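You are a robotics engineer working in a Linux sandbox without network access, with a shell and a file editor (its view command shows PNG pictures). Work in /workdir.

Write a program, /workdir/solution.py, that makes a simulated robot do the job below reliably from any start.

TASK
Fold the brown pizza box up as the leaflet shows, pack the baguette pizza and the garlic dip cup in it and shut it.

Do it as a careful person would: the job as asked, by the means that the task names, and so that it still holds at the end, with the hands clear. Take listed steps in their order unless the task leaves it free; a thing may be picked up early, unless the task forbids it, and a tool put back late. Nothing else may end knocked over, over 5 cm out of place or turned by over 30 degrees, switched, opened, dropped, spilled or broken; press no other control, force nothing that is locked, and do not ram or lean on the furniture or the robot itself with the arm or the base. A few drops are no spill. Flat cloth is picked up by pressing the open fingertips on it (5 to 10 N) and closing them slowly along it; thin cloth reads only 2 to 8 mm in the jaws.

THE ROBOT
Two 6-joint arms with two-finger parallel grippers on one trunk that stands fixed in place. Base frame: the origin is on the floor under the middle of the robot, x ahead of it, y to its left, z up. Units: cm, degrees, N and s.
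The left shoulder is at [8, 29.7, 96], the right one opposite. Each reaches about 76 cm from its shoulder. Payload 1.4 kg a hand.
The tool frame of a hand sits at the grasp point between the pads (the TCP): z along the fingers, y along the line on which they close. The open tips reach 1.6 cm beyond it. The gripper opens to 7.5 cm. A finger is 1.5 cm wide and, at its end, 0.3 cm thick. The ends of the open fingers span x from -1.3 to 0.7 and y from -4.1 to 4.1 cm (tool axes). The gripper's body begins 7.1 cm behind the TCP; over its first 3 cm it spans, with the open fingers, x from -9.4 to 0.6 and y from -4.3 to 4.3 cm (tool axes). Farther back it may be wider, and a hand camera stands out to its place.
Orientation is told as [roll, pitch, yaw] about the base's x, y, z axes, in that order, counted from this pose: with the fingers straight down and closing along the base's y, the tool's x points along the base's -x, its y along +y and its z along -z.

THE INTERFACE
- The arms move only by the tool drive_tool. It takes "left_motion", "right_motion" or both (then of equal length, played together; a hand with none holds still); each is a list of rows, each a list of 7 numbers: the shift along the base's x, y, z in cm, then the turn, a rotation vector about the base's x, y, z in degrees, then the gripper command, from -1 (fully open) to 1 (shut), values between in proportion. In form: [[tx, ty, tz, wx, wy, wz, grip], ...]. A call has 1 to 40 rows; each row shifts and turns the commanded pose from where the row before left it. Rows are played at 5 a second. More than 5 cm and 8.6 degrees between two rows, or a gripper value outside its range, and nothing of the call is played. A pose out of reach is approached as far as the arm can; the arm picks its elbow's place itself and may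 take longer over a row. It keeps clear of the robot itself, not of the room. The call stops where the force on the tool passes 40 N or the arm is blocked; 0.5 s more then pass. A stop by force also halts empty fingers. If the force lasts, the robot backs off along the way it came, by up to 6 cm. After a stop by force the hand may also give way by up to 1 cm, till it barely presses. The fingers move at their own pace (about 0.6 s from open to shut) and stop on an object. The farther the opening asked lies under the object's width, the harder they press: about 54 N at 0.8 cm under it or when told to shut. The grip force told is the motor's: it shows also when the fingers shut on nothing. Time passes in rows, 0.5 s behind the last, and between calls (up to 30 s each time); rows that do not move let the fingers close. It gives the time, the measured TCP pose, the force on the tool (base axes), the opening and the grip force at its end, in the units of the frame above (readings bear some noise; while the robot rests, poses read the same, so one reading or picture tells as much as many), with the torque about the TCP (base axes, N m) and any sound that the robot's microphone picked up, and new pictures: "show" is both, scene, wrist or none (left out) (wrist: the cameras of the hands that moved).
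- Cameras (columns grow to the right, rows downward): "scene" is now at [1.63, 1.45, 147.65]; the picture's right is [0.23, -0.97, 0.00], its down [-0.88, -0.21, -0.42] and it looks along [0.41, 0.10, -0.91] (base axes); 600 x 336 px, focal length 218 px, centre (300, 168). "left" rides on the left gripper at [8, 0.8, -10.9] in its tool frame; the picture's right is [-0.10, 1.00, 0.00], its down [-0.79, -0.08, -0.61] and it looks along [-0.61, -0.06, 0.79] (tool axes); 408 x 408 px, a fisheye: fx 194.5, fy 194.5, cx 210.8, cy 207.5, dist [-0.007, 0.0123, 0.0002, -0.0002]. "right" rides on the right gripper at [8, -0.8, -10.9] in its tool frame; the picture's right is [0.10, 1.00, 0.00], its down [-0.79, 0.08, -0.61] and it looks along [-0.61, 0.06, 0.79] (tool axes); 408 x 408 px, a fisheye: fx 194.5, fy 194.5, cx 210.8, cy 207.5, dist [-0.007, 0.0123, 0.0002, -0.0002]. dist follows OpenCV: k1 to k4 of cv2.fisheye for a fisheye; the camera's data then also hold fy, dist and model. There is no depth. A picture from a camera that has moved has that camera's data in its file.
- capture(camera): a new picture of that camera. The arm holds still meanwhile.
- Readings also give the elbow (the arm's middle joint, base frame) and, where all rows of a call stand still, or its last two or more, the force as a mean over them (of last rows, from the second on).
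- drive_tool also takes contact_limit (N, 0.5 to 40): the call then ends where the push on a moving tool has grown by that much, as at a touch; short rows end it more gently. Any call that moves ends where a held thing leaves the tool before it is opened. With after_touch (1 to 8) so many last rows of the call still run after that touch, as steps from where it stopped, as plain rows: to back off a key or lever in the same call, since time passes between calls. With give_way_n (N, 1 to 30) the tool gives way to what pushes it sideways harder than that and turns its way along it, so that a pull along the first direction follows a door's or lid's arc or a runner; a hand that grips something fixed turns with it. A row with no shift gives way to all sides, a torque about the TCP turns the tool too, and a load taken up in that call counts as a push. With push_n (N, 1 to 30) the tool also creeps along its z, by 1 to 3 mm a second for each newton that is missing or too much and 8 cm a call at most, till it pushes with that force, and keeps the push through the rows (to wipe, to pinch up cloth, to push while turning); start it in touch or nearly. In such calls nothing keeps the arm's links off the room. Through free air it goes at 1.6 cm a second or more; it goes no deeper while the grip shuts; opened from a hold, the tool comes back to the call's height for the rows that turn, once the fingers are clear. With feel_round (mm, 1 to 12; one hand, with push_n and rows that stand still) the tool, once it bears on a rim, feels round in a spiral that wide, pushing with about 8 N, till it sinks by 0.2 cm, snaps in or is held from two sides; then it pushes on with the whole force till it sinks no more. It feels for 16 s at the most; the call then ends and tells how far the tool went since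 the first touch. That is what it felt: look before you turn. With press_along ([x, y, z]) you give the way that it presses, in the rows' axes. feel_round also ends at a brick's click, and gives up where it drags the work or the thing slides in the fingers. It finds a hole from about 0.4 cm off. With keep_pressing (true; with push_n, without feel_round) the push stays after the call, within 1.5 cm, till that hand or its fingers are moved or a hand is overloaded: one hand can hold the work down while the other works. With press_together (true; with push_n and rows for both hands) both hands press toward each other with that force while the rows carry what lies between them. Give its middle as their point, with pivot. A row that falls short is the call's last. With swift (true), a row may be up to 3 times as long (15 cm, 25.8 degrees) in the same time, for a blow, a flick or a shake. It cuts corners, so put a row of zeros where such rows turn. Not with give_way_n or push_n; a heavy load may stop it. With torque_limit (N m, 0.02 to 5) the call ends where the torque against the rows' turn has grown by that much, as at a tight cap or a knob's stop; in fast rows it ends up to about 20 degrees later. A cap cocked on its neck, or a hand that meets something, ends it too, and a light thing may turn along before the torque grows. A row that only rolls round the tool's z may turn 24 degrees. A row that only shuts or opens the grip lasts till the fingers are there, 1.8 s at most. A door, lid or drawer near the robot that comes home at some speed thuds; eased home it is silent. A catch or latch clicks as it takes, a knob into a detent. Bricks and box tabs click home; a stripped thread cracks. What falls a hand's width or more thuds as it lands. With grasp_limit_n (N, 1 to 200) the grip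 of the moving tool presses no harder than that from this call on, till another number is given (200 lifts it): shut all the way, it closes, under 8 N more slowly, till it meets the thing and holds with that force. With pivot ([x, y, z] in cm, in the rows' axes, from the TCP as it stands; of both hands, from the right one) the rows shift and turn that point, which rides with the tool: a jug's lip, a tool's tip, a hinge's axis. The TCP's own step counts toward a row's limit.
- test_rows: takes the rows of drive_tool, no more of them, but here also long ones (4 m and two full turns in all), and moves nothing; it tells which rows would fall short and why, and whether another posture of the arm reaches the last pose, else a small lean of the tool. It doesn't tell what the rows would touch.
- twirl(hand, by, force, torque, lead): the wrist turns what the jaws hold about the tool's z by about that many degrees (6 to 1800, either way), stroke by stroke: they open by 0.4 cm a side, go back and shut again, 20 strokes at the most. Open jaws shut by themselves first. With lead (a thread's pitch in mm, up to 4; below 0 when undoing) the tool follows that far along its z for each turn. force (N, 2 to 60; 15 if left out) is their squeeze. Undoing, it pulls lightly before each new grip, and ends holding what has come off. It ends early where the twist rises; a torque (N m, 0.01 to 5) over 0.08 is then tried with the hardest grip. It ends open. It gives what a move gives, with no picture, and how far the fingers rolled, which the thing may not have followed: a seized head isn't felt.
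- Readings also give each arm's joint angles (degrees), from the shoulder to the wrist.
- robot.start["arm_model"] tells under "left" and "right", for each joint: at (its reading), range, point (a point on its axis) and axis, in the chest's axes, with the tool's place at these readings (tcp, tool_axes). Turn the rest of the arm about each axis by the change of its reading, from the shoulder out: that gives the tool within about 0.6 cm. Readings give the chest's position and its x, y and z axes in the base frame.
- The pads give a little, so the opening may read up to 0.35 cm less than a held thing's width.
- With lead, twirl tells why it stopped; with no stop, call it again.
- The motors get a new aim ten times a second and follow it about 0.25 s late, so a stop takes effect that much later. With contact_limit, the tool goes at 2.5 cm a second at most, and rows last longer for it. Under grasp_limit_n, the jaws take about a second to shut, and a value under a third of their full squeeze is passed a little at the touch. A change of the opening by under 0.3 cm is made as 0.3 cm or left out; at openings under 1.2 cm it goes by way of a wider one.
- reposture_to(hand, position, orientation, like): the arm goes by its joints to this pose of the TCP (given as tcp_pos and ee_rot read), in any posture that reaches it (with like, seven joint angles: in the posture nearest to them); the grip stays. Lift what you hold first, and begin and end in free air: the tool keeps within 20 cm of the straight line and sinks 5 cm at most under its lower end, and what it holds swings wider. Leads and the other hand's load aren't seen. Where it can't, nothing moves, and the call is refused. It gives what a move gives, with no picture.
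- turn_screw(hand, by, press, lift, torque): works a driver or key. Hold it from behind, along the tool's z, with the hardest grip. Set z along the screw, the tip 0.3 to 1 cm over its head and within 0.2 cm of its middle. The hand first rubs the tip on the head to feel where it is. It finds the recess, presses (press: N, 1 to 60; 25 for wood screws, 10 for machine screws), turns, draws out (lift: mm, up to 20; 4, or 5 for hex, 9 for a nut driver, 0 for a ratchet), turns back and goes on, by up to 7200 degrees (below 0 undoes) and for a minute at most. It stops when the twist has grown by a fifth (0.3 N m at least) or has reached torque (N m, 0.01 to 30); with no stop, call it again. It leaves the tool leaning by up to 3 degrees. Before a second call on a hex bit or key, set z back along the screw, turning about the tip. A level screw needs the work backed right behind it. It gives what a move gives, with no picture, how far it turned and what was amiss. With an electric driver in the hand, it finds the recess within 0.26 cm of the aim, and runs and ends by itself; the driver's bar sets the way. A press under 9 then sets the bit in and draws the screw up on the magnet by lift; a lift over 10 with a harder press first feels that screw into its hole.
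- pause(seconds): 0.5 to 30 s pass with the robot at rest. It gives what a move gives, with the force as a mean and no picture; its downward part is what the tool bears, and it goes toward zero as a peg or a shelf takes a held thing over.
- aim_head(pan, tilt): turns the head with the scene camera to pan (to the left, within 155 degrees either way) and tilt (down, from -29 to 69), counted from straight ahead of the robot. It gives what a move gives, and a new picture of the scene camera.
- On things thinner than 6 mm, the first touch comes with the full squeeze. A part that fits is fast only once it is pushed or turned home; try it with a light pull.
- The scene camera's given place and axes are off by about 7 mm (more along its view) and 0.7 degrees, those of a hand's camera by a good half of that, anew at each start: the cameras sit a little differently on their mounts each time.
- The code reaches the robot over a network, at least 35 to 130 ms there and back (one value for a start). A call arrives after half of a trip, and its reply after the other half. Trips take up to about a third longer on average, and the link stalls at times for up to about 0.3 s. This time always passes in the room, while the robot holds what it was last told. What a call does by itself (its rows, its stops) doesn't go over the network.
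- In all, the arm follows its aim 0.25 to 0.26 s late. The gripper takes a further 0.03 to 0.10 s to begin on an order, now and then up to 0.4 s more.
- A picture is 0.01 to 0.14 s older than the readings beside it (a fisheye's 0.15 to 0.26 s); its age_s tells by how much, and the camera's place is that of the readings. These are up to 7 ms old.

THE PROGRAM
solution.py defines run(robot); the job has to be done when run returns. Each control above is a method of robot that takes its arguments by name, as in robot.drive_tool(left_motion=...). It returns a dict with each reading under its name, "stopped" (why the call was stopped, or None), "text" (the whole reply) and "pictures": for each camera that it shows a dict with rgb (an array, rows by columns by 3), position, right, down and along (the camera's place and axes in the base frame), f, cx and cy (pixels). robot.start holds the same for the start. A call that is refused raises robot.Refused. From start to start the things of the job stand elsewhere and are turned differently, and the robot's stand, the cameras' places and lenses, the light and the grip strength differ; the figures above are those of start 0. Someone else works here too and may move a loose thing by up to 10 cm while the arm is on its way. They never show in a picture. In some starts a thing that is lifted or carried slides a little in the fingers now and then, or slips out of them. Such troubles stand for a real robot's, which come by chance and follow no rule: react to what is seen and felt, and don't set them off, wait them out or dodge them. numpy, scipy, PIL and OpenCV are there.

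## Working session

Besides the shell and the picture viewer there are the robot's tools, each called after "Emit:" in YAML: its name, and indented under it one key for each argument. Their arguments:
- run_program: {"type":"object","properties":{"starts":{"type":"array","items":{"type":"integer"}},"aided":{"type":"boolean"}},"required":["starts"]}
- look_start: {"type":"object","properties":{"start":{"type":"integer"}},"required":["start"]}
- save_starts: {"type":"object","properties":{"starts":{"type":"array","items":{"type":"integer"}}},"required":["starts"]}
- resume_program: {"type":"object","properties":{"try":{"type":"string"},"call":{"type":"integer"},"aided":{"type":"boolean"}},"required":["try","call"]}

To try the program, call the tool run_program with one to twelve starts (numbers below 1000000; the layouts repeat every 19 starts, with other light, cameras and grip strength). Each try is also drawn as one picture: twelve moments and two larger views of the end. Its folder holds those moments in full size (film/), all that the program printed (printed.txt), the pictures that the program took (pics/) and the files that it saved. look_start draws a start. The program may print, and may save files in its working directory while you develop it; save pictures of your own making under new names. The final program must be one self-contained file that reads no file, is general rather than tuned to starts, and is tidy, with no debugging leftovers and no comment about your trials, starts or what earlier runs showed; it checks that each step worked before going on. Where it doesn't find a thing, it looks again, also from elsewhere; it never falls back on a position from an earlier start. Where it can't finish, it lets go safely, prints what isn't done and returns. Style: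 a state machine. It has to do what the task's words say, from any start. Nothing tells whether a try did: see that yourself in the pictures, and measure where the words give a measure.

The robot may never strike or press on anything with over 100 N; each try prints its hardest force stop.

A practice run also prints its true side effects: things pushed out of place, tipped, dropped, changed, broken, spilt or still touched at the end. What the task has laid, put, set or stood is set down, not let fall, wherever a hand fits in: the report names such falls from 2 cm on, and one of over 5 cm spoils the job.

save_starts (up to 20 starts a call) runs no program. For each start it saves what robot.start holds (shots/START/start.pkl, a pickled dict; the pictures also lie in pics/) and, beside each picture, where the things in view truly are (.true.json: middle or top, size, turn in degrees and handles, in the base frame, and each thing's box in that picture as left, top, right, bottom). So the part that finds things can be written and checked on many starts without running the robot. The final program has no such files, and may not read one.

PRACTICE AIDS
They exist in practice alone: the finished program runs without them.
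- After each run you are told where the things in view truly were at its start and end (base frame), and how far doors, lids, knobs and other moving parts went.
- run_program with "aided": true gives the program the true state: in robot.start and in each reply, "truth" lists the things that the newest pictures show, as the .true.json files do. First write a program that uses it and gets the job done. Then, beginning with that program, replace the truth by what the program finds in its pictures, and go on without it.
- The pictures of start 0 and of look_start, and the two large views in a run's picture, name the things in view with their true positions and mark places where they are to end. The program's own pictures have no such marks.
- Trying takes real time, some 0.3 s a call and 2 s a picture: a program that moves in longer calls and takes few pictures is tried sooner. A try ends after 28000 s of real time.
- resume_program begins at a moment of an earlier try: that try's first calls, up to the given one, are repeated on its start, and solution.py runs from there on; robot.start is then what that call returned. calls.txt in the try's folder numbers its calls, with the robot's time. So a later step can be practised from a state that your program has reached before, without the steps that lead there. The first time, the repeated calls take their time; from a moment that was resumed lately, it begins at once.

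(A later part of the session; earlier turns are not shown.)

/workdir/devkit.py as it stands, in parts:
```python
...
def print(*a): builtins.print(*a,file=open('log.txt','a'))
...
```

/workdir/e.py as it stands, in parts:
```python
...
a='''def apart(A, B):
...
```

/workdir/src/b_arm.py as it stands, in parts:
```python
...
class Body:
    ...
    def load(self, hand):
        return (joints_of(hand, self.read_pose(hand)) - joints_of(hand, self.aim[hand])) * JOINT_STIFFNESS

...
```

```bash
cd /workdir && ls view | head -60; ls *.md notes* 2>/dev/null; cat > /tmp/v.py <<'E'
import cv2,numpy as np,glob,json
# the wrist picture that shows most of the leaflet
best=[]
for f in glob.glob('runs/090_start11[2357]/pics/*_left.png')+glob.glob('runs/089_start1[01][05]/pics/*_left.png'):
    j=json.load(open(f[:-4]+'.json')); p=np.array(j['position']); a=np.array(j['along'])
    best.append((a[0]*1.5+p[0]/40+ (p[2]-85)/60-abs(a[1]),f))
best.sort(reverse=True)
ims=[cv2.imread(f)[::-1,::-1] for _,f in best[:36:3]]
print([f for _,f in best[:36:3]])
cv2.imwrite('view/a.png',np.vstack([np.hstack(ims[i:i+4]) for i in range(0,12,4)]))
E
python3 /tmp/v.py; cat src/j_lid.py; sed -n '/def lift_lid/,$p' src/n_folder.py
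```

```text
a.png
all1.png
all2.png
b.png
sheet.png
sheet_a.png
sheet_b.png
['runs/090_start113/pics/078_left.png', 'runs/090_start113/pics/090_left.png', 'runs/089_start100/pics/409_left.png', 'runs/089_start100/pics/103_left.png', 'runs/089_start100/pics/016_left.png', 'runs/090_start112/pics/096_left.png', 'runs/089_start105/pics/088_left.png', 'runs/089_start105/pics/459_left.png', 'runs/089_start105/pics/436_left.png', 'runs/089_start105/pics/426_left.png', 'runs/089_start105/pics/139_left.png', 'runs/090_start113/pics/672_left.png']



# ---------------------------------------------------------------- the lid

def lid_point(opened, along, off):
    """A point of the lid as (v, z), with the back wall and lid bent by `opened` in all; `off` counts inwards."""
    back = min(opened - np.clip(opened / 5, 0, 14), 90)
    hinge = np.array([9.55 + 4.32 * cos(back), CARD / 2 + 4.32 * sin(back)])
    return hinge + along * np.array([cos(opened), sin(opened)]) + off * np.array([-sin(opened), cos(opened)])


class LidLift:
    """Takes the flat lid by its flap and bends it up far enough to get behind it."""

    def __init__(self, scene, top, roll, flip):
        self.box, self.flap, self.top, self.roll, self.flip = scene.box, scene.angles['flap'], top, roll, flip
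        self.rest = .45 * (top - 25)

    def goal(self, opened, width, back_off=0.):
        R = grip_axes(self.box[:3, 1], 90 - self.flap - opened * .85, self.roll, self.flip)
        tip = place(self.box, [0, *lid_point(opened, 18.13 + cos(self.flap), sin(self.flap))])
        return Goal(frame(R, tip - (TIP + back_off) * R[:, 2]), width)

    def hover(self):
        return self.goal(0, 4., 4)

    def lifting(self):
        return [self.goal(opened, 0.) for opened in np.linspace(0, self.top, 10)[1:]]

    def lowering(self):
        return [self.goal(opened, 0.) for opened in np.linspace(self.top, self.rest, 7)[1:]]

    def leaving(self):
        return [self.goal(self.rest, 4.)] * 3 + [self.goal(self.rest, 4., 4)]

    def outline(self):
        return [self.hover(), *self.lifting()[::-3]]


class LidPush:
    """Shut fingers push the lid from behind, `u` off its middle; the hand's roll changes on the way."""
    ALONG, LOWEST = 13., 14.  # where it is pushed, and the least angle at which the fingers get behind it
    ROLLS = [((first, last), abs(first) / 120 + abs(last) / 70) for first in (-15, -28, -42) for last in (0, -12, -24)]

    def __init__(self, scene, end, u, rolls, flip):
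        self.box, self.end, self.u, self.rolls, self.flip = scene.box, end, u, rolls, flip
        self.first = max(scene.opened() - max(scene.angles['lid'] - 14, 0) / 4, self.LOWEST)

    def goal(self, opened, push=0., aside=0., lift=0.):
        lean = np.interp(opened, [20, 60, 100, 160], [55, 52, 42, 26])
        along, off = np.interp(opened, [60, 160], [15.3, self.ALONG]), np.interp(opened + lean, [70, 110], [2.6, .3])
        v, z = lid_point(opened, along, -off)
        R = grip_axes(self.box[:3, 1], lean, np.interp(opened, [45, 120], self.rolls), self.flip)
        force = push * self.box[:3, :3] @ [0, -sin(opened), cos(opened)]
        return tip_goal(R, place(self.box, [self.u, v + aside, max(z, .6) + lift]), force)

    def hover(self):
        return self.goal(self.first, aside=5, lift=2)

    def pushing(self):
        steps = int((self.end - self.first) / 6) + 3
        return [self.goal(self.first, aside=4)] + [self.goal(opened, 1.5) for opened in np.linspace(self.first, self.end, steps)]

    def leaving(self, rest):
        return [self.goal(opened) for opened in np.linspace(self.end - 6, rest, 6)] + [self.goal(rest, aside=5)]

    def outline(self):
        return [self.goal(self.first, aside=4), *[self.goal(opened) for opened in np.linspace(self.end, 60, 4)]]


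class LidShut(LidPush):
    """Pushes the lid until it is ajar. The rear fingertip then keeps it down, while the front one
    reaches over its edge, bends the flap in and leads it behind the front wall.
    """
    LOWEST, AJAR, ENTERED = 24., 160., 173.
    LED = -7.8  # the v at which the fingertip leads the flap down
    HOME, SPRUNG = {'back': 89, 'lid': 92, 'flap': 86}, {'back': 48, 'lid': 52}

    def __init__(self, scene, u, rolls, flip):
        super().__init__(scene, self.AJAR, u, rolls, flip)

    def straddle(self, opened, front, pull=0., press=1.5, lift=0.):
        """The rear fingertip on the lid and the front one at (v, z) = `front`."""
        rear = lid_point(opened, self.ALONG, -.3)
        span = front - rear
        R = grip_axes(self.box[:3, 1], atan(span[1], -span[0]), self.rolls[1], self.flip)
        middle, at = (place(self.box, [self.u, *point]) + lift * Z for point in (rear + span / 2, rear))
        return Goal(frame(R, middle - TIP * R[:, 2]), np.linalg.norm(span), pull * self.box[:3, 1] - press * Z, at)

    def reaching(self):
        along = [self.straddle(self.AJAR, lid_point(self.AJAR, self.ALONG + width, -.3 - .1 * width))
                 for width in np.arange(.8, 7.3, .8)]
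        return along + [self.straddle(self.AJAR, lid_point(self.AJAR, 20.15, depth)) for depth in (0, 1, 1.9)]

    def leading(self, opened):
        return np.array([self.LED, lid_point(opened, 18.13, 0)[1] - 2])

    def bending(self):
        first, last = lid_point(self.AJAR, 20.15, 1.9), self.leading(165)
        return [self.straddle(self.AJAR + 5 * t, first + t * (last - first), 2.5 * t) for t in np.linspace(0, 1, 7)[1:]]

    def entering(self):
        return [self.straddle(opened, self.leading(opened), 2.5) for opened in np.linspace(165, self.ENTERED, 5)[1:]]

    def pressing(self, press=10., lift=0.):
        return self.straddle(180, np.array([-9.9, 5.9]), 0, press, lift)

    def closing(self):
        return [self.straddle(174, np.array([-8.6, 5.3]), 1.5), self.straddle(175, np.array([-9.5, 5.8])),
                self.pressing(3), self.pressing()]

    def outline(self):
        return super().outline() + [self.reaching()[-1], self.entering()[-1], self.pressing()]
    def lift_lid(self):
        """Bends the back wall and the lid up past upright; they then stay raised at a slant."""
        scene, body, sight = self.scene, self.body, self.sight
        for _ in range(5):
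            hand, move, _ = self.set_up(self.plan_lid)
            move.box = scene.box
            if isinstance(move, LidLift):
                body.move(hand, move.hover(), move.goal(0, 4.), speed=1.5, wait=1)
                body.move(hand, move.goal(0, 0.), wait=6, grasp_limit_n=20)
                body.move(hand, *move.lifting(), spin=5, wait=8)
                body.move(hand, *move.lowering(), spin=5, wait=1)
                body.move(hand, *move.leaving())
                sight.expect(3, back=14, lid=5)
            else:
                body.move(hand, *move.pushing(), spin=5, wait=15)
                body.move(hand, *move.leaving(38), speed=3, wait=1)
                sight.expect(3, back=28, lid=7)
            sight.box_may_move(.3, 1.5)
            sight.may_bend(8, back=1, lid=.2)
            sight.may_bend(3, flap=1)
            self.let_go()
            self.inspect('back', 'lid', within=3)
            if isinstance(move, LidPush) and scene.opened() > LidShut.LOWEST:
                return
        raise Setback('the lid does not stay up')

    # Shutting

    def plan_shut(self, least):
        scene = self.scene
        for u in (3.5, -3.5):
            shut = self.mover.choose([Option('left', LidShut(scene, u, rolls, 1), cost) for rolls, cost in LidPush.ROLLS],
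                                     np.vstack([scene.food_balls(), scene.clutter]), least=least)
            hold = shut and self.plan_hold('right', [(-2.2 * u, -8.8, 4.65)], -12 * Z,
                                           np.vstack([scene.lid_balls(130, 145, 160), swept(shut)]), least, (40, 50, 58), FRONT)
            if hold:
                return shut, hold
        return None

    def shut_lid(self):
        """Leads the flap in and presses the lid home; it backs out if the hand on the front wall loses its hold."""
        body = self.body
        hand, shut, _ = self.set_up(self.plan_shut)
        self.reseat('right')
        shut.box, seat, gone = self.scene.box, body.pose('right'), []
        body.move(hand, *shut.pushing(), spin=5, wait=3)
        for goals in (shut.reaching(), shut.bending(), shut.entering()):
            gone += goals
            if not body.move(hand, *goals, speed=1, spin=4, wait=2, grasp_limit_n=12) or apart(seat, body.pose('right'))[0] > 1.1:
                body.move(hand, *gone[::-1], speed=1, spin=4)
                break
        else:
            self.let_go()
            body.move(hand, *shut.closing(), speed=.6, spin=4, wait=45)
            body.move(hand, shut.pressing(0), shut.pressing(0, 1.5), speed=.4)
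        body.move(hand, *shut.leaving(78), speed=3, wait=1)
        self.sight.expect(1, **shut.SPRUNG)  # the hands must get clear even if the lid has followed them up
        self.withdraw()
        self.sight.expect(1.2, **shut.HOME)

    # Packing

    def inside(self, name):
        """Tells whether the food lies on the box's floor, clear of the walls."""
        spine = place(inverse(self.scene.box), np.c_[Layout.spine(name, self.scene.food[name]), np.zeros(5)])
        return abs(spine[:, :2] - [0, .2]).max() + FOOD[name].width / 2 < 8.3

    def berths(self, name):
        """Places in the box for a food, each with its cost. The baguette has most room aslant, off the middle."""
        if name == 'baguette':
            spots = [(*(side * np.clip(room, 0, 3) * [1 if yaw > 90 else -1, 1]), yaw, .8 * max(-room.min(), 0))
                     for yaw in (0, 22, 45, 68, 90, 112, 135, 158) for side in (1, -1)
                     for room in [4.4 - 4.9 * abs(np.array([cos(yaw), sin(yaw)]))]]
        else:
            taken = place(inverse(self.scene.box), np.c_[Layout.spine('baguette', self.scene.food['baguette']), np.zeros(5)])
            spots = [(u, v, 0, max(7.8 - room, 0) / 3 + np.hypot(u, v) / 20)
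                     for u in np.linspace(-4.3, 4.3, 5) for v in np.linspace(-4.3, 4.3, 5)
                     for room in [cdist([(u, v + .4)], taken[:, :2]).min()] if room > 6.1]
        return [(self.scene.box @ frame(turn(Z, yaw), [u, v + .4, CARD]), cost)
                for u, v, yaw, cost in sorted(spots, key=lambda spot: spot[3])]
```

View /workdir/view/a.png

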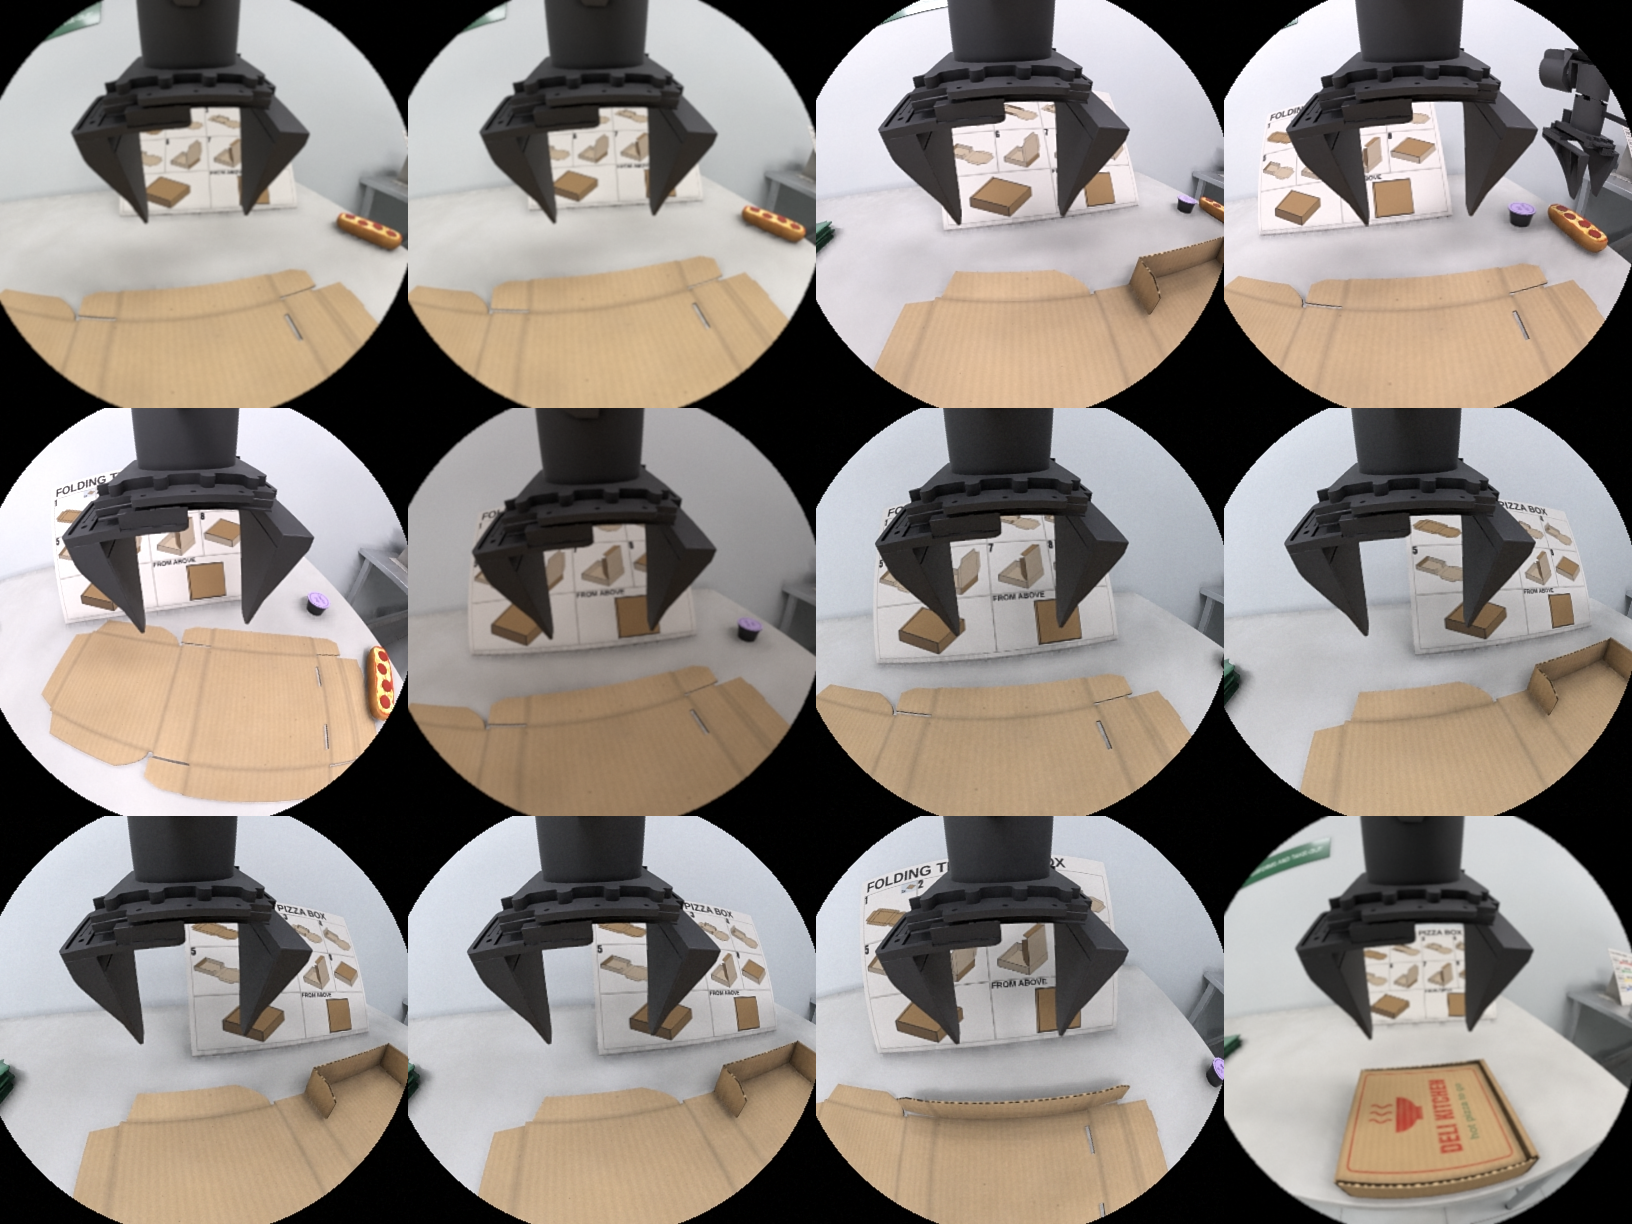

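```bash
cd /workdir && cat src/a_head.py src/c_box.py src/g_fold.py
```

```text
"""Folds the pizza box, packs the baguette and the dip cup, and shuts the lid.

Lengths are in cm, angles in degrees, forces in N. A pose is a 4x4 matrix.
The box's frame: u across the box, v from the front wall to the lid, z up from the table.
"""
from collections import Counter, namedtuple
from contextlib import suppress
from functools import cache, cached_property

import cv2
import numpy as np
from scipy.ndimage import map_coordinates
from scipy.spatial.distance import cdist
from scipy.spatial.transform import Rotation

HANDS = ('left', 'right')
X, Y, Z = np.eye(3)


def turn(axis, degrees):
    axis = np.asarray(axis, float)
    x, y, z = axis / np.linalg.norm(axis)
    K = np.array([[0, -z, y], [z, 0, -x], [-y, x, 0]])
    return np.eye(3) + sin(degrees) * K + (1 - cos(degrees)) * K @ K


def sin(degrees):
    return np.sin(np.radians(degrees))


def cos(degrees):
    return np.cos(np.radians(degrees))


def atan(y, x):
    return np.degrees(np.arctan2(y, x))


def unit(v):
    return v / (np.linalg.norm(v, axis=-1, keepdims=True) + 1e-12)


def cross(a, b):
    return np.array([a[1] * b[2] - a[2] * b[1], a[2] * b[0] - a[0] * b[2], a[0] * b[1] - a[1] * b[0]])


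def frame(R, p):
    T = np.eye(4)
    T[:3, :3], T[:3, 3] = R, p
    return T


def inverse(T):
    return frame(T[:3, :3].T, -T[:3, :3].T @ T[:3, 3])


def place(T, points):
    return np.asarray(points, float) @ T[:3, :3].T + T[:3, 3]


def nudge(x):
    """The small move of a rotation vector x[:3] and a shift x[3:]."""
    return frame(Rotation.from_rotvec(x[:3], degrees=True).as_matrix(), x[3:6])


def step_between(A, B):
    """Shift and rotation vector, in the outer axes, that lead from pose A to pose B."""
    return np.r_[B[:3, 3] - A[:3, 3], Rotation.from_matrix(B[:3, :3] @ A[:3, :3].T).as_rotvec(degrees=True)]


def apart(A, B):
    """Distance and angle between two poses."""
    step = step_between(A, B)
    return np.linalg.norm(step[:3]), np.linalg.norm(step[3:])

# ---------------------------------------------------------------- the box and the bench

CARD = .3
NOTHING = np.zeros((0, 4))
Panel = namedtuple('Panel', 'parent crease axis outline')


def _mirrored(points):
    return [(-u, v) for u, v in points[::-1]]


def _whole(half):
    return half + _mirrored(half)


def _cut_pattern():
    """Each panel with its parent, a point on its crease, the axis of its fold and its outline in the flat blank."""
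    panels = {
        'base': Panel(None, None, None, _whole([(9.05, -9.55), (9.05, 9.55)])),
        'front': Panel('base', (0, -9.55), (-1, 0), _whole([(9.05, -13.87), (9.05, -9.55)])),
        'top': Panel('front', (0, -13.87), (-1, 0), _whole([(8.7, -14.55), (8.7, -13.87)])),
        'inner': Panel('top', (0, -14.55), (-1, 0), _whole(
            [(3.3, -18.53), (3.6, -18.83), (6.4, -18.83), (6.7, -18.53), (8.4, -18.53), (8.7, -14.55)])),
        'back': Panel('base', (0, 9.55), (1, 0), _whole([(9.05, 9.55), (9.05, 13.87)])),
        'lid': Panel('back', (0, 13.87), (1, 0), _whole([(8.58, 13.87), (8.58, 32.)])),
        'flap': Panel('lid', (0, 32.), (1, 0), _whole([(7.95, 32.), (6.85, 35.35)]))}
    for s, tag in ((1, '+'), (-1, '-')):
        put = list if s > 0 else _mirrored
        panels['side' + tag] = Panel('base', (9.05 * s, 0), (0, -s), put(
            [(9.05, -9.22), (13.35, -9.22), (13.35, 9.22), (9.05, 9.22)]))
        panels['fear' + tag] = Panel('side' + tag, (0, -9.22), (-1, 0), put(
            [(9.33, -14.67), (12.1, -14.67), (13.08, -12.7), (13.08, -9.22), (9.33, -9.22)]))
        panels['bear' + tag] = Panel('side' + tag, (0, 9.22), (1, 0), put(
            [(9.33, 9.22), (13.08, 9.22), (13.08, 12.2), (12.1, 14.09), (9.33, 14.09)]))
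        panels['wing' + tag] = Panel('lid', (8.58 * s, 0), (0, -s), put(
            [(8.58, 14.4), (9.8, 15.05), (10.8, 16.2), (11.93, 18.25), (11.93, 29.85), (8.58, 31.2)]))
    return panels


PANELS = _cut_pattern()
HINGES = [name for name in PANELS if name != 'base']
EARS = ('fear+', 'fear-', 'bear+', 'bear-')
FRONT = ('front', 'top', 'inner', 'fear+', 'fear-')
LID = ('back', 'lid', 'flap', 'wing+', 'wing-')


def panel_frames(angles):
    """For each panel the move from the flat blank to its folded place, in the box's frame."""
    frames = {'base': np.eye(4)}
    for name in HINGES:
        panel = PANELS[name]
        R, at = turn([*panel.axis, 0], angles[name]), np.array([*panel.crease, CARD / 2])
        frames[name] = frames[panel.parent] @ frame(R, at - R @ at)
    return frames


def _along_rim(outline, pitch, margin):
    """Points along a panel's outline, each with the outward direction."""
    rim = np.array(outline, float)
    for a, b in zip(rim, np.roll(rim, -1, 0)):
        length, along = np.linalg.norm(b - a), unit(b - a)
        outward = np.array([along[1], -along[0]])
        outward *= -1 if cv2.pointPolygonTest(np.float32(rim), tuple((a + b) / 2 + .05 * outward), False) > 0 else 1
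        for t in np.arange(margin, length - margin, pitch):
            yield a + t * along, outward


def _scatter(outline, pitch=1.2):
    """Points over a panel's mid-plane and along its rim."""
    points = [point for point, _ in _along_rim(outline, pitch, 0)]
    (u0, v0), (u1, v1) = np.min(outline, 0), np.max(outline, 0)
    points += [(u, v) for u in np.arange(u0, u1, pitch) for v in np.arange(v0, v1, pitch)
               if cv2.pointPolygonTest(np.float32(outline), (u, v), True) > .4]
    return np.c_[points, np.full(len(points), CARD / 2)]


def _panel_map():
    """The flat blank drawn at 20 cells a cm; each cell holds its panel's number."""
    cells = np.full((1600, 1600), -1, np.int32)
    for k, panel in enumerate(PANELS.values()):
        cv2.fillPoly(cells, [np.int32(np.round(np.array(panel.outline) * 20 + 800))], k)
    return cells


SCATTER = {name: _scatter(panel.outline) for name, panel in PANELS.items()}
PANEL_MAP = _panel_map()


def panel_at(points):
    cells = np.clip(np.round(points[..., :2] * 20 + 800), 0, 1599).astype(int)
    return PANEL_MAP[cells[..., 1], cells[..., 0]]


def ears_of(side):
    return [ear for ear in EARS if PANELS[ear].parent == side]


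def over_floor(box, pose):
    return abs((inverse(box) @ pose)[:2, 3]).max() < 9


class Scene:
    """What is known of the bench and the things on it."""

    def __init__(self):
        self.table = 74.
        self.box = None
        self.angles = dict.fromkeys(HINGES, 0.)
        self.front_edge = self.right_edge = None
        self.clutter = NOTHING
        self.food, self.packed = {}, set()

    def loose(self):
        return [name for name in sorted(self.food) if name not in self.packed]

    def within_edges(self, points):
        """How far these points lie within the table's edges."""
        return (np.atleast_2d(points)[:, :2] - [self.front_edge, self.right_edge]).min()

    def opened(self):
        """How far the back wall and the lid are bent together; shut, it is 180."""
        return self.angles['back'] + self.angles['lid']

    def box_points(self, without=()):
        frames = panel_frames(self.angles)
        return np.vstack([place(frames[name], SCATTER[name]) for name in PANELS if name not in without])

    def box_balls(self, without=()):
        """Spheres over the parts of the box that stand off the table."""
        points = self.box_points(without)
        points = points[points[:, 2] > .7]
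        return np.c_[place(self.box, points), np.full(len(points), CARD / 2)]

    def lid_balls(self, *openings):
        """Spheres over the lid as it stands when opened by each of these angles."""
        points = np.vstack([place(frames[name], SCATTER[name][::2]) for opened in openings for name in LID[1:]
                            for frames in [panel_frames({**self.angles, 'back': min(opened, 90), 'lid': max(opened - 90, 0)})]])
        return np.c_[place(self.box, points), np.full(len(points), .3)]

    def food_balls(self, without=()):
        balls = [placed_balls(pose, FOOD[name].balls) for name, pose in self.food.items() if name not in without]
        return np.vstack([NOTHING, *balls])

    def obstacles(self, without=()):
        return np.vstack([self.box_balls(without), self.food_balls(without), self.clutter])


Food = namedtuple('Food', 'length width height grip squeeze coloured balls')
FOOD = {'baguette': Food(length=15., width=5.2, height=2.6, grip=4.3, squeeze=3., coloured=(1.9, 2.6),
                         balls=np.array([(x, y, 1.3, 1.5) for x in np.linspace(-6, 6, 9) for y in (-1.2, 1.2)])),
        'cup': Food(length=5.4, width=5.4, height=2.9, grip=4.8, squeeze=5., coloured=(2.8, 2.9),
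                    balls=np.array([(1.4 * cos(a), 1.4 * sin(a), 1.8, 1.5) for a in range(0, 360, 60)]))}

# ---------------------------------------------------------------- creasing a flap that lies on the table

Flap = namedtuple('Flap', 'middle outward length spread panels')
FLAPS = {'inner': Flap((0, -14.2), (0, -1), 4.33, 1.9, ('top', 'inner')),
         'flap': Flap((0, 32.), (0, 1), 3.35, 3, ('flap',))}
for _s, _tag in ((1, '+'), (-1, '-')):
    FLAPS['side' + _tag] = Flap((9.05 * _s, 0), (_s, 0), 4.3, 3.5, ('side' + _tag,))
    FLAPS['wing' + _tag] = Flap((8.58 * _s, 23.5), (_s, 0), 3.35, 3, ('wing' + _tag,))


class Stroke:
    """One bend of a flap by one hand.

    The inner fingertip pins the card to the table behind the crease. The outer finger takes the
    flap's edge, and the hand leans inwards about the inner tip while the jaws close. A flat flap
    is lifted by friction alone, so it takes a few strokes, each from the bend that the last one left.
    """

    def __init__(self, box, flap, bend, goal, along, roll, flip, effort=1., most_lean=28.):
        self.length, self.bend, self.roll, self.flip, self.most_lean = flap.length, bend, roll, flip, most_lean
        self.effort, self.choices = effort, (along, roll, flip, effort)
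        self.out = box[:3, :3] @ [*flap.outward, 0]
        self.crease = place(box, [*flap.middle, CARD]) + along * cross(Z, self.out)
        self.flat = bend < 11
        stiff = bend < 4.5 and len(flap.panels) == 1
        self.inset = 1. if stiff else min(6.9 - self.length * cos(bend), self.length * (.8 if bend < 44 else 1.3))
        self.inset = min(self.inset, 2.3) if self.flat else self.inset
        self.lean, self.skew = (-atan(CARD, self.length + self.inset) if self.flat else 0.), 0.
        self.end = min(goal, 30. if stiff else 60. if bend < 18 else 110. if bend < 44 else
                       132. if self.inset < self.length + .5 else 180.)
        self.squeeze = 15. if stiff else 12.
        self.tip = self.crease - self.inset * self.out
        self.last = self.lean, self.start_width()

    def goal(self, lean, width, lift=0., down=0., inward=0., share=0., opening=None):
        """The hand with its inner tip `lift` over its place; the press acts at `share` of the way to the outer tip."""
        R = grip_axes(self.out, -lean - self.skew, self.roll, self.flip)
        across, at = self.flip * R[:, 1], self.tip + lift * Z
        return Goal(frame(R, at + across * width / 2 - TIP * R[:, 2]), width if opening is None else opening,
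                    -self.effort * (down * Z + inward * self.out), at + share * width * across)

    def anchor(self, pose, width):
        """Counts on from where the inner tip has come down; two tips down also tell the hand's true lean."""
        self.tip = place(pose, [0, -self.flip * width / 2, TIP])
        self.inset = (self.crease - self.tip) @ self.out
        if self.flat:
            self.skew = np.clip(atan(self.flip * pose[2, 1], 1) + atan(CARD, width), -3, 3)

    def feel(self, pose, width):
        """With the edge between the jaws, their width tells how far the inner tip is from the crease."""
        self.tip = place(pose, [0, -self.flip * width / 2, TIP])
        self.inset = width + .1 - self.length * cos(self.bend)

    def gain(self):
        """By how much more the flap should stay bent after the stroke."""
        return max(.6 * (self.end - 11) - self.bend, 0)

    def width_at(self, bend, lean):
        if bend - lean < 90:
            return self.length * cos(bend - lean) + self.inset * cos(lean) + CARD / 2 * sin(bend - lean)
        return (self.inset * sin(bend) + CARD) / sin(bend - lean)

    def lean_at(self, bend):
        """The lean at which the flap's edge stays on the same spot of the outer pad."""
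        leans = np.linspace(-5, 60, 131)
        overlap = self.length * sin(bend - leans) - self.inset * sin(leans)
        first = self.length * sin(self.bend - self.lean) - self.inset * sin(self.lean)
        return np.interp(-first, -overlap, leans)

    def start_width(self):
        return min(OPEN, self.width_at(self.bend, self.lean) + .9)

    def hover(self):
        return self.goal(self.lean, self.start_width(), lift=self.length * sin(self.bend) + 1.5)

    def landing(self):
        width = self.start_width()
        return [self.goal(self.lean, width, lift=1), self.goal(self.lean, width),
                self.goal(self.lean, width, down=18, share=.5 if self.flat else 0)]

    def taking(self):
        width = self.width_at(self.bend, self.lean)
        return [self.goal(self.lean, self.start_width(), down=23, inward=4, share=.25 * self.flat),
                self.goal(self.lean, width, down=23, inward=4, share=.25 * self.flat, opening=width - 1.2 * (self.bend < 35))]

    def bending(self):
        goals = []
        for bend in np.r_[[self.bend] * 3 * int(self.bend < 18), np.linspace(self.bend, self.end, 9)[1:]]:
            lean = self.lean_at(bend) if self.bend < 44 else self.most_lean * min(1, (bend - self.bend) / 40)
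            if lean > self.most_lean + 2 and self.bend < 18:
                break
            lean = min(lean, self.most_lean)
            width, over = self.width_at(bend, lean), np.clip((bend - 115) / 35, 0, 1)
            goals.append(self.goal(lean, width, down=26 - 3 * over, inward=(5.5 if self.flat else 4.5) * (1 - .5 * over),
                                   share=-.15 + .85 * over, opening=max(width - (1.3 if self.bend < 18 else .6), 0)))
            self.last, reached = (lean, width), bend
        self.end = reached
        return goals

    def outline(self):
        return [self.landing()[-1], *self.bending()[::-3], self.hover()]

    def leaving(self):
        """The tip keeps the card pinned until the flap has sprung back."""
        lean, width = self.last
        wide = min(OPEN, width + 4.5)
        opening = [self.goal(lean * (1 - .6 * t), width + (wide - width) * t, down=20) for t in (.25, .5, .75, 1, 1)]
        return opening + [self.goal(.4 * lean, wide), self.goal(.2 * lean, wide, lift=self.length + 1.5)]
```

```bash
cd /workdir && sed -n '1,/def lift_lid/p' src/n_folder.py
```

```text
# ---------------------------------------------------------------- the steps of the folding

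ROLLS = (0, -15, 15, -28, 28)


class Folder(Worker):
    """Plans and carries out each kind of fold."""

    def __init__(self, robot):
        super().__init__(robot)
        self.misses = Counter()  # strokes that left their flap as it was
        self.front_raised = False

    def bend_of(self, name):
        return sum(self.scene.angles[panel] for panel in FLAPS[name].panels)

    def plan_stroke(self, name, goal, least):
        flap, bend = FLAPS[name], self.bend_of(name)
        needed = .6 if bend > 65 and goal < 100 else 1
        rolls = ROLLS[:1] if bend < 7.5 and len(flap.panels) == 1 else ROLLS  # only a level fingertip catches a flat edge
        strokes = [(Stroke(self.scene.box, flap, bend, goal, along, roll, flip, needed * effort),
                    3 * (1 - effort) + abs(roll) / 70 + abs(along) / 25)
                   for flip in (1, -1) for roll in rolls for along in (0, -flap.spread, flap.spread) for effort in (1, .92)]
        options = [Option(hand, stroke, cost + self.mover.way(hand, stroke.hover().pose) / 150
                          + .4 * self.misses[name, hand, stroke.choices[:3]])
                   for stroke, cost in strokes if self.scene.within_edges(stroke.tip) > 2.2 + 3 * least for hand in HANDS]
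        moving = flap.panels + (EARS if name.startswith('side') else ())
        return self.mover.choose(options, self.scene.obstacles(moving), least=least)

    def stroke(self, name, goal):
        """One stroke towards the overbend `goal`; gives the bend that it aimed at."""
        flap, body = FLAPS[name], self.body
        option = self.planned(lambda least: self.plan_stroke(name, goal, least))
        if not self.approach(option):
            return 0
        hand, stroke = option.hand, Stroke(self.scene.box, flap, option.move.bend, goal, *option.move.choices)
        body.move(hand, stroke.hover(), stroke.landing()[0], speed=2.5)
        down = body.move(hand, *stroke.landing()[1:], speed=.6, wait=1)
        stroke.anchor(body.pose(hand), body.width(hand))
        if down and body.move(hand, *stroke.taking(), speed=.6, wait=4, grasp_limit_n=8):
            if stroke.bend < 30 and body.squeeze(hand) > 4:
                stroke.feel(body.pose(hand), body.width(hand))
            body.move(hand, *stroke.bending(), speed=1.3, spin=3.5, wait=25 if stroke.end > 135 else 3,
                      grasp_limit_n=stroke.squeeze)
        body.move(hand, *stroke.leaving(), wait=1)
        self.sight.box_may_move(.3, 1)
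        self.sight.expect(max(stroke.gain() / 2, 5), **{flap.panels[-1]: stroke.bend + .8 * stroke.gain()})
        if name.startswith('side') and stroke.end > 140:  # the floor has bent its ears back
            self.sight.expect(4.5, **dict.fromkeys(ears_of(name), EarSweep.SPLAYED))
        self.inspect(flap.panels[-1], hands=[hand])
        self.misses[name, hand, stroke.choices[:3]] += self.bend_of(name) < stroke.bend + .3 * stroke.gain()
        return stroke.end

    def crease(self, name, wanted, goal):
        """Strokes a flap until it stays bent by `wanted`; `goal` is the overbend that should do it."""
        for _ in range(14):
            self.inspect(FLAPS[name].panels[-1])
            before = self.bend_of(name)
            if before >= wanted:
                return
            if self.stroke(name, goal) >= goal and self.bend_of(name) > min(before + 2, wanted - 8):
                goal = min(goal + (wanted + 2 - self.bend_of(name)) / .58, 168)
        raise Setback('the %s does not stay bent' % name)

    def straighten(self, side):
        """Brings a side upright again that the work on its ears has pushed out."""
        for least in (84, 81, 79):
            self.inspect(side)
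            if self.bend_of(side) < least:
                self.stroke(side, 92)

    # The ears

    def plan_ear(self, ear, end, least):
        scene, hand = self.scene, 'left' if ear[0] == 'b' else 'right'
        side, (away, home) = 'side' + ear[-1], self.own_side(hand)
        out = (1 if ear[-1] == '+' else -1) * scene.box[:3, 0]
        axes = [(R, cost + .3 * (R[:, 2] @ away > -.1))
                for R, cost in free_axes([away, unit(away + out), out, home], (10, 20, 30))]
        room = scene.obstacles((ear, side)), scene.box_balls(set(PANELS) - {side}), least
        starts = [(sweep, cost, sweep.tipping()) for R, cost in axes for sweep in [EarSweep(scene, ear, 85, R, R)]]
        first = self.mover.choose([Option(hand, sweep, cost + 2 * tipping) for sweep, cost, tipping in starts
                                   if tipping < sweep.MOST_TIPPING], *room)
        if first is None:
            return None
        R0 = first.move.R0
        turns = [np.degrees(Rotation.from_matrix(R @ R0.T).magnitude()) for R, _ in axes]
        whole = self.mover.choose([Option(hand, sweep, cost / 2 + by / 200 + sweep.touch(end)[3] / 3)
                                   for (R, cost), by in zip(axes, turns) if by < 110
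                                   for sweep in [EarSweep(scene, ear, end, R0, R)]], *room)
        spots = [(0, v if hand == 'right' else -v, CARD) for v in (4, 7)]
        hold = whole and self.plan_hold(other(hand), spots, -20 * Z, swept(whole), least)
        return hold and (whole, hold)

    def sweep_ear(self, ear, wanted, end):
        scene, body, sight, side = self.scene, self.body, self.sight, 'side' + ear[-1]
        for _ in range(5):
            self.inspect(ear, side, within=3)
            if scene.angles[ear] >= wanted:
                return
            if scene.angles[side] < 72 and max(map(scene.angles.get, ears_of(side))) < 30:
                self.crease(side, 82, 150)
            elif scene.angles[side] < 72:
                self.straighten(side)
            hand, planned, _ = self.set_up(lambda least: self.plan_ear(ear, end, least))
            sweep = EarSweep(scene, ear, end, planned.R0, planned.R1)
            if body.move(hand, *sweep.starting(), speed=1.2):
                body.move(hand, *sweep.ending(), speed=1.2, wait=10)
            body.move(hand, *sweep.leaving(), wait=1)
            sight.box_may_move(.3, 1.5)
            sight.may_bend(5, **{side: 1})
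            sight.expect(28, **{ear: 58})
            self.let_go()
            self.inspect(ear, side, within=3)
            if scene.angles[ear] > 50:
                end = min(end + (wanted + 4 - scene.angles[ear]) / .58, 172)
        raise Setback('an ear does not stay in')

    # The front wall

    def plan_ridge(self, avoid, least, shift=0., force=30.):
        """A press of the left hand on the front wall's top that keeps off the spheres `avoid`."""
        u, v = self.scene.box[:3, :2].T
        options = [Option('left', RidgePress(self.scene.box, R, along, shift, force), 2 * cost + (1 + R[:, 0] @ v))
                   for along in (7, 5) for R, cost in free_axes([v, unit(v + u)], (10, 20, 30)) if R[:, 0] @ v < -.7]
        return self.mover.choose(options, np.vstack([self.scene.obstacles(FRONT), avoid]), least=least)

    def plan_roll(self, least):
        scene = self.scene
        for u in (-5, -3):
            roll = self.mover.choose([Option('right', Roll(scene, u, roll), abs(roll + 20) / 70) for roll in (0, -15, -22, -28)],
                                     scene.obstacles(FRONT), least=least)
            spots = [(u / 2, v, CARD) for v in (4, 7)]
            hold = roll and self.plan_hold('left', spots, -26 * Z - 4 * scene.box[:3, 1], swept(roll), least)
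            if hold and self.plan_ridge(taken_by('right', roll.move.pinching()) + [0, 0, 0, 1.8], least):
                return roll, hold
        return None

    def roll_over(self):
        """Raises the front wall and turns the inner wall down; the right hand is left holding the two together."""
        body = self.body
        hand, roll, _ = self.set_up(self.plan_roll)
        roll.box, self.front_raised = self.scene.box, True
        body.move(hand, roll.hover(), roll.landing()[0])
        body.move(hand, *roll.landing()[1:], speed=.7, wait=2)
        body.move(hand, *roll.raising(), speed=1, spin=3, wait=1)
        over, stalls = roll.over, 0
        while over < 140 and stalls < 3:
            goals = [roll.turning(o, min(o / 10, 8) + 2.5 * stalls) for o in np.linspace(over, over + 22, 3)[1:]]
            body.move(hand, *goals, speed=.8, spin=3, wait=2, grasp_limit_n=20)
            over, before = roll.turned(body.pose(hand), body.width(hand)), over
            stalls += over < before + 5
        if over > 115:
            self.pinch_wall(hand, roll)
        self.holding[hand] = roll
        self.mover.busy.add(hand)
        self.sight.box_may_move(.4, 1.5)
        if not .5 < body.width(hand) < 1.5:
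            self.let_go([hand])
            raise Setback('the inner wall does not roll over')
        self.let_go(['left'])
        self.sight.expect(1.5, **{'front': 89.5, 'top': 78, 'inner': 102, 'fear+': 90, 'fear-': 90, 'side+': 89, 'side-': 89})

    def pinch_wall(self, hand, roll):
        """Shuts the jaws on the two walls: hard if the tabs scrape along the floor, then so lightly that they can sink."""
        body = self.body
        if body.width(hand) > 1.6:
            body.move(hand, roll.straddling(), speed=.6, spin=3, wait=4)
        for squeeze in (14, 22, 30, 36, 42):
            body.move(hand, roll.pinching(), speed=.4, spin=3, wait=6, grasp_limit_n=squeeze)
            if body.width(hand) < 1.15:
                break
        if body.squeeze(hand) > 17:
            body.move(hand, roll.pinching(opening=1.4), wait=3)
        body.move(hand, roll.pinching(8, Roll.HELD), wait=6, grasp_limit_n=14)

    def press_tabs(self):
        """Presses on the wall's top until both tabs have clicked into their slots."""
        for shift, force in ((0, 25), (0, 31), (.35, 31), (-.35, 31), (0, 34), (.7, 31), (-.7, 31)):
            press = self.body.clicks < 2 and self.plan_ridge(NOTHING, -.5, shift, force)
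            if press:
                with suppress(Setback):
                    if self.hold(press):
                        self.body.pause(1 if self.body.clicks > 1 else 6)
                self.let_go(['left'])
        if self.body.clicks < 2:
            raise Setback('the tabs do not click')

    def find_front(self):
        """Measures the front wall after it has been let go unlocked."""
        for name, spread in zip(FRONT, (6, 2, 9, 6, 6)):
            self.sight.may_bend(spread, **{name: 1})
        self.inspect('front', 'inner', within=4)

    # The back wall

    def plan_lid(self, least):
        scene, lift = self.scene, None
        obstacles = scene.obstacles(LID)
        if scene.opened() < LidPush.LOWEST:
            lift = self.mover.choose([Option('left', LidLift(scene, top, roll, flip), abs(roll) / 100 + (80 - top) / 30)
                                      for top in (80, 70, 60) for roll in (*ROLLS, 38, -38) for flip in (1, -1)],
                                     obstacles, least=least)
            if lift is None:
                return None
        push = self.mover.choose([Option('left', LidPush(scene, 106, u, rolls, 1), cost + abs(u) / 20)
                                  for u in (0, 3, -3) for rolls, cost in LidPush.ROLLS], obstacles, least=least)
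        if push is None:
            return None
        spots = [(0, -2, CARD), (3, -2, CARD), (0, -4, CARD), (3, -4.5, CARD)]
        avoid = np.vstack([scene.lid_balls(90, 100, 110), swept(lift or push), swept(push)])
        hold = self.plan_hold('right', spots, -20 * Z, avoid, least, (20, 35, 45))
        return hold and self.plan_shut(least) and (lift or push, hold)

    def lift_lid(self):
```

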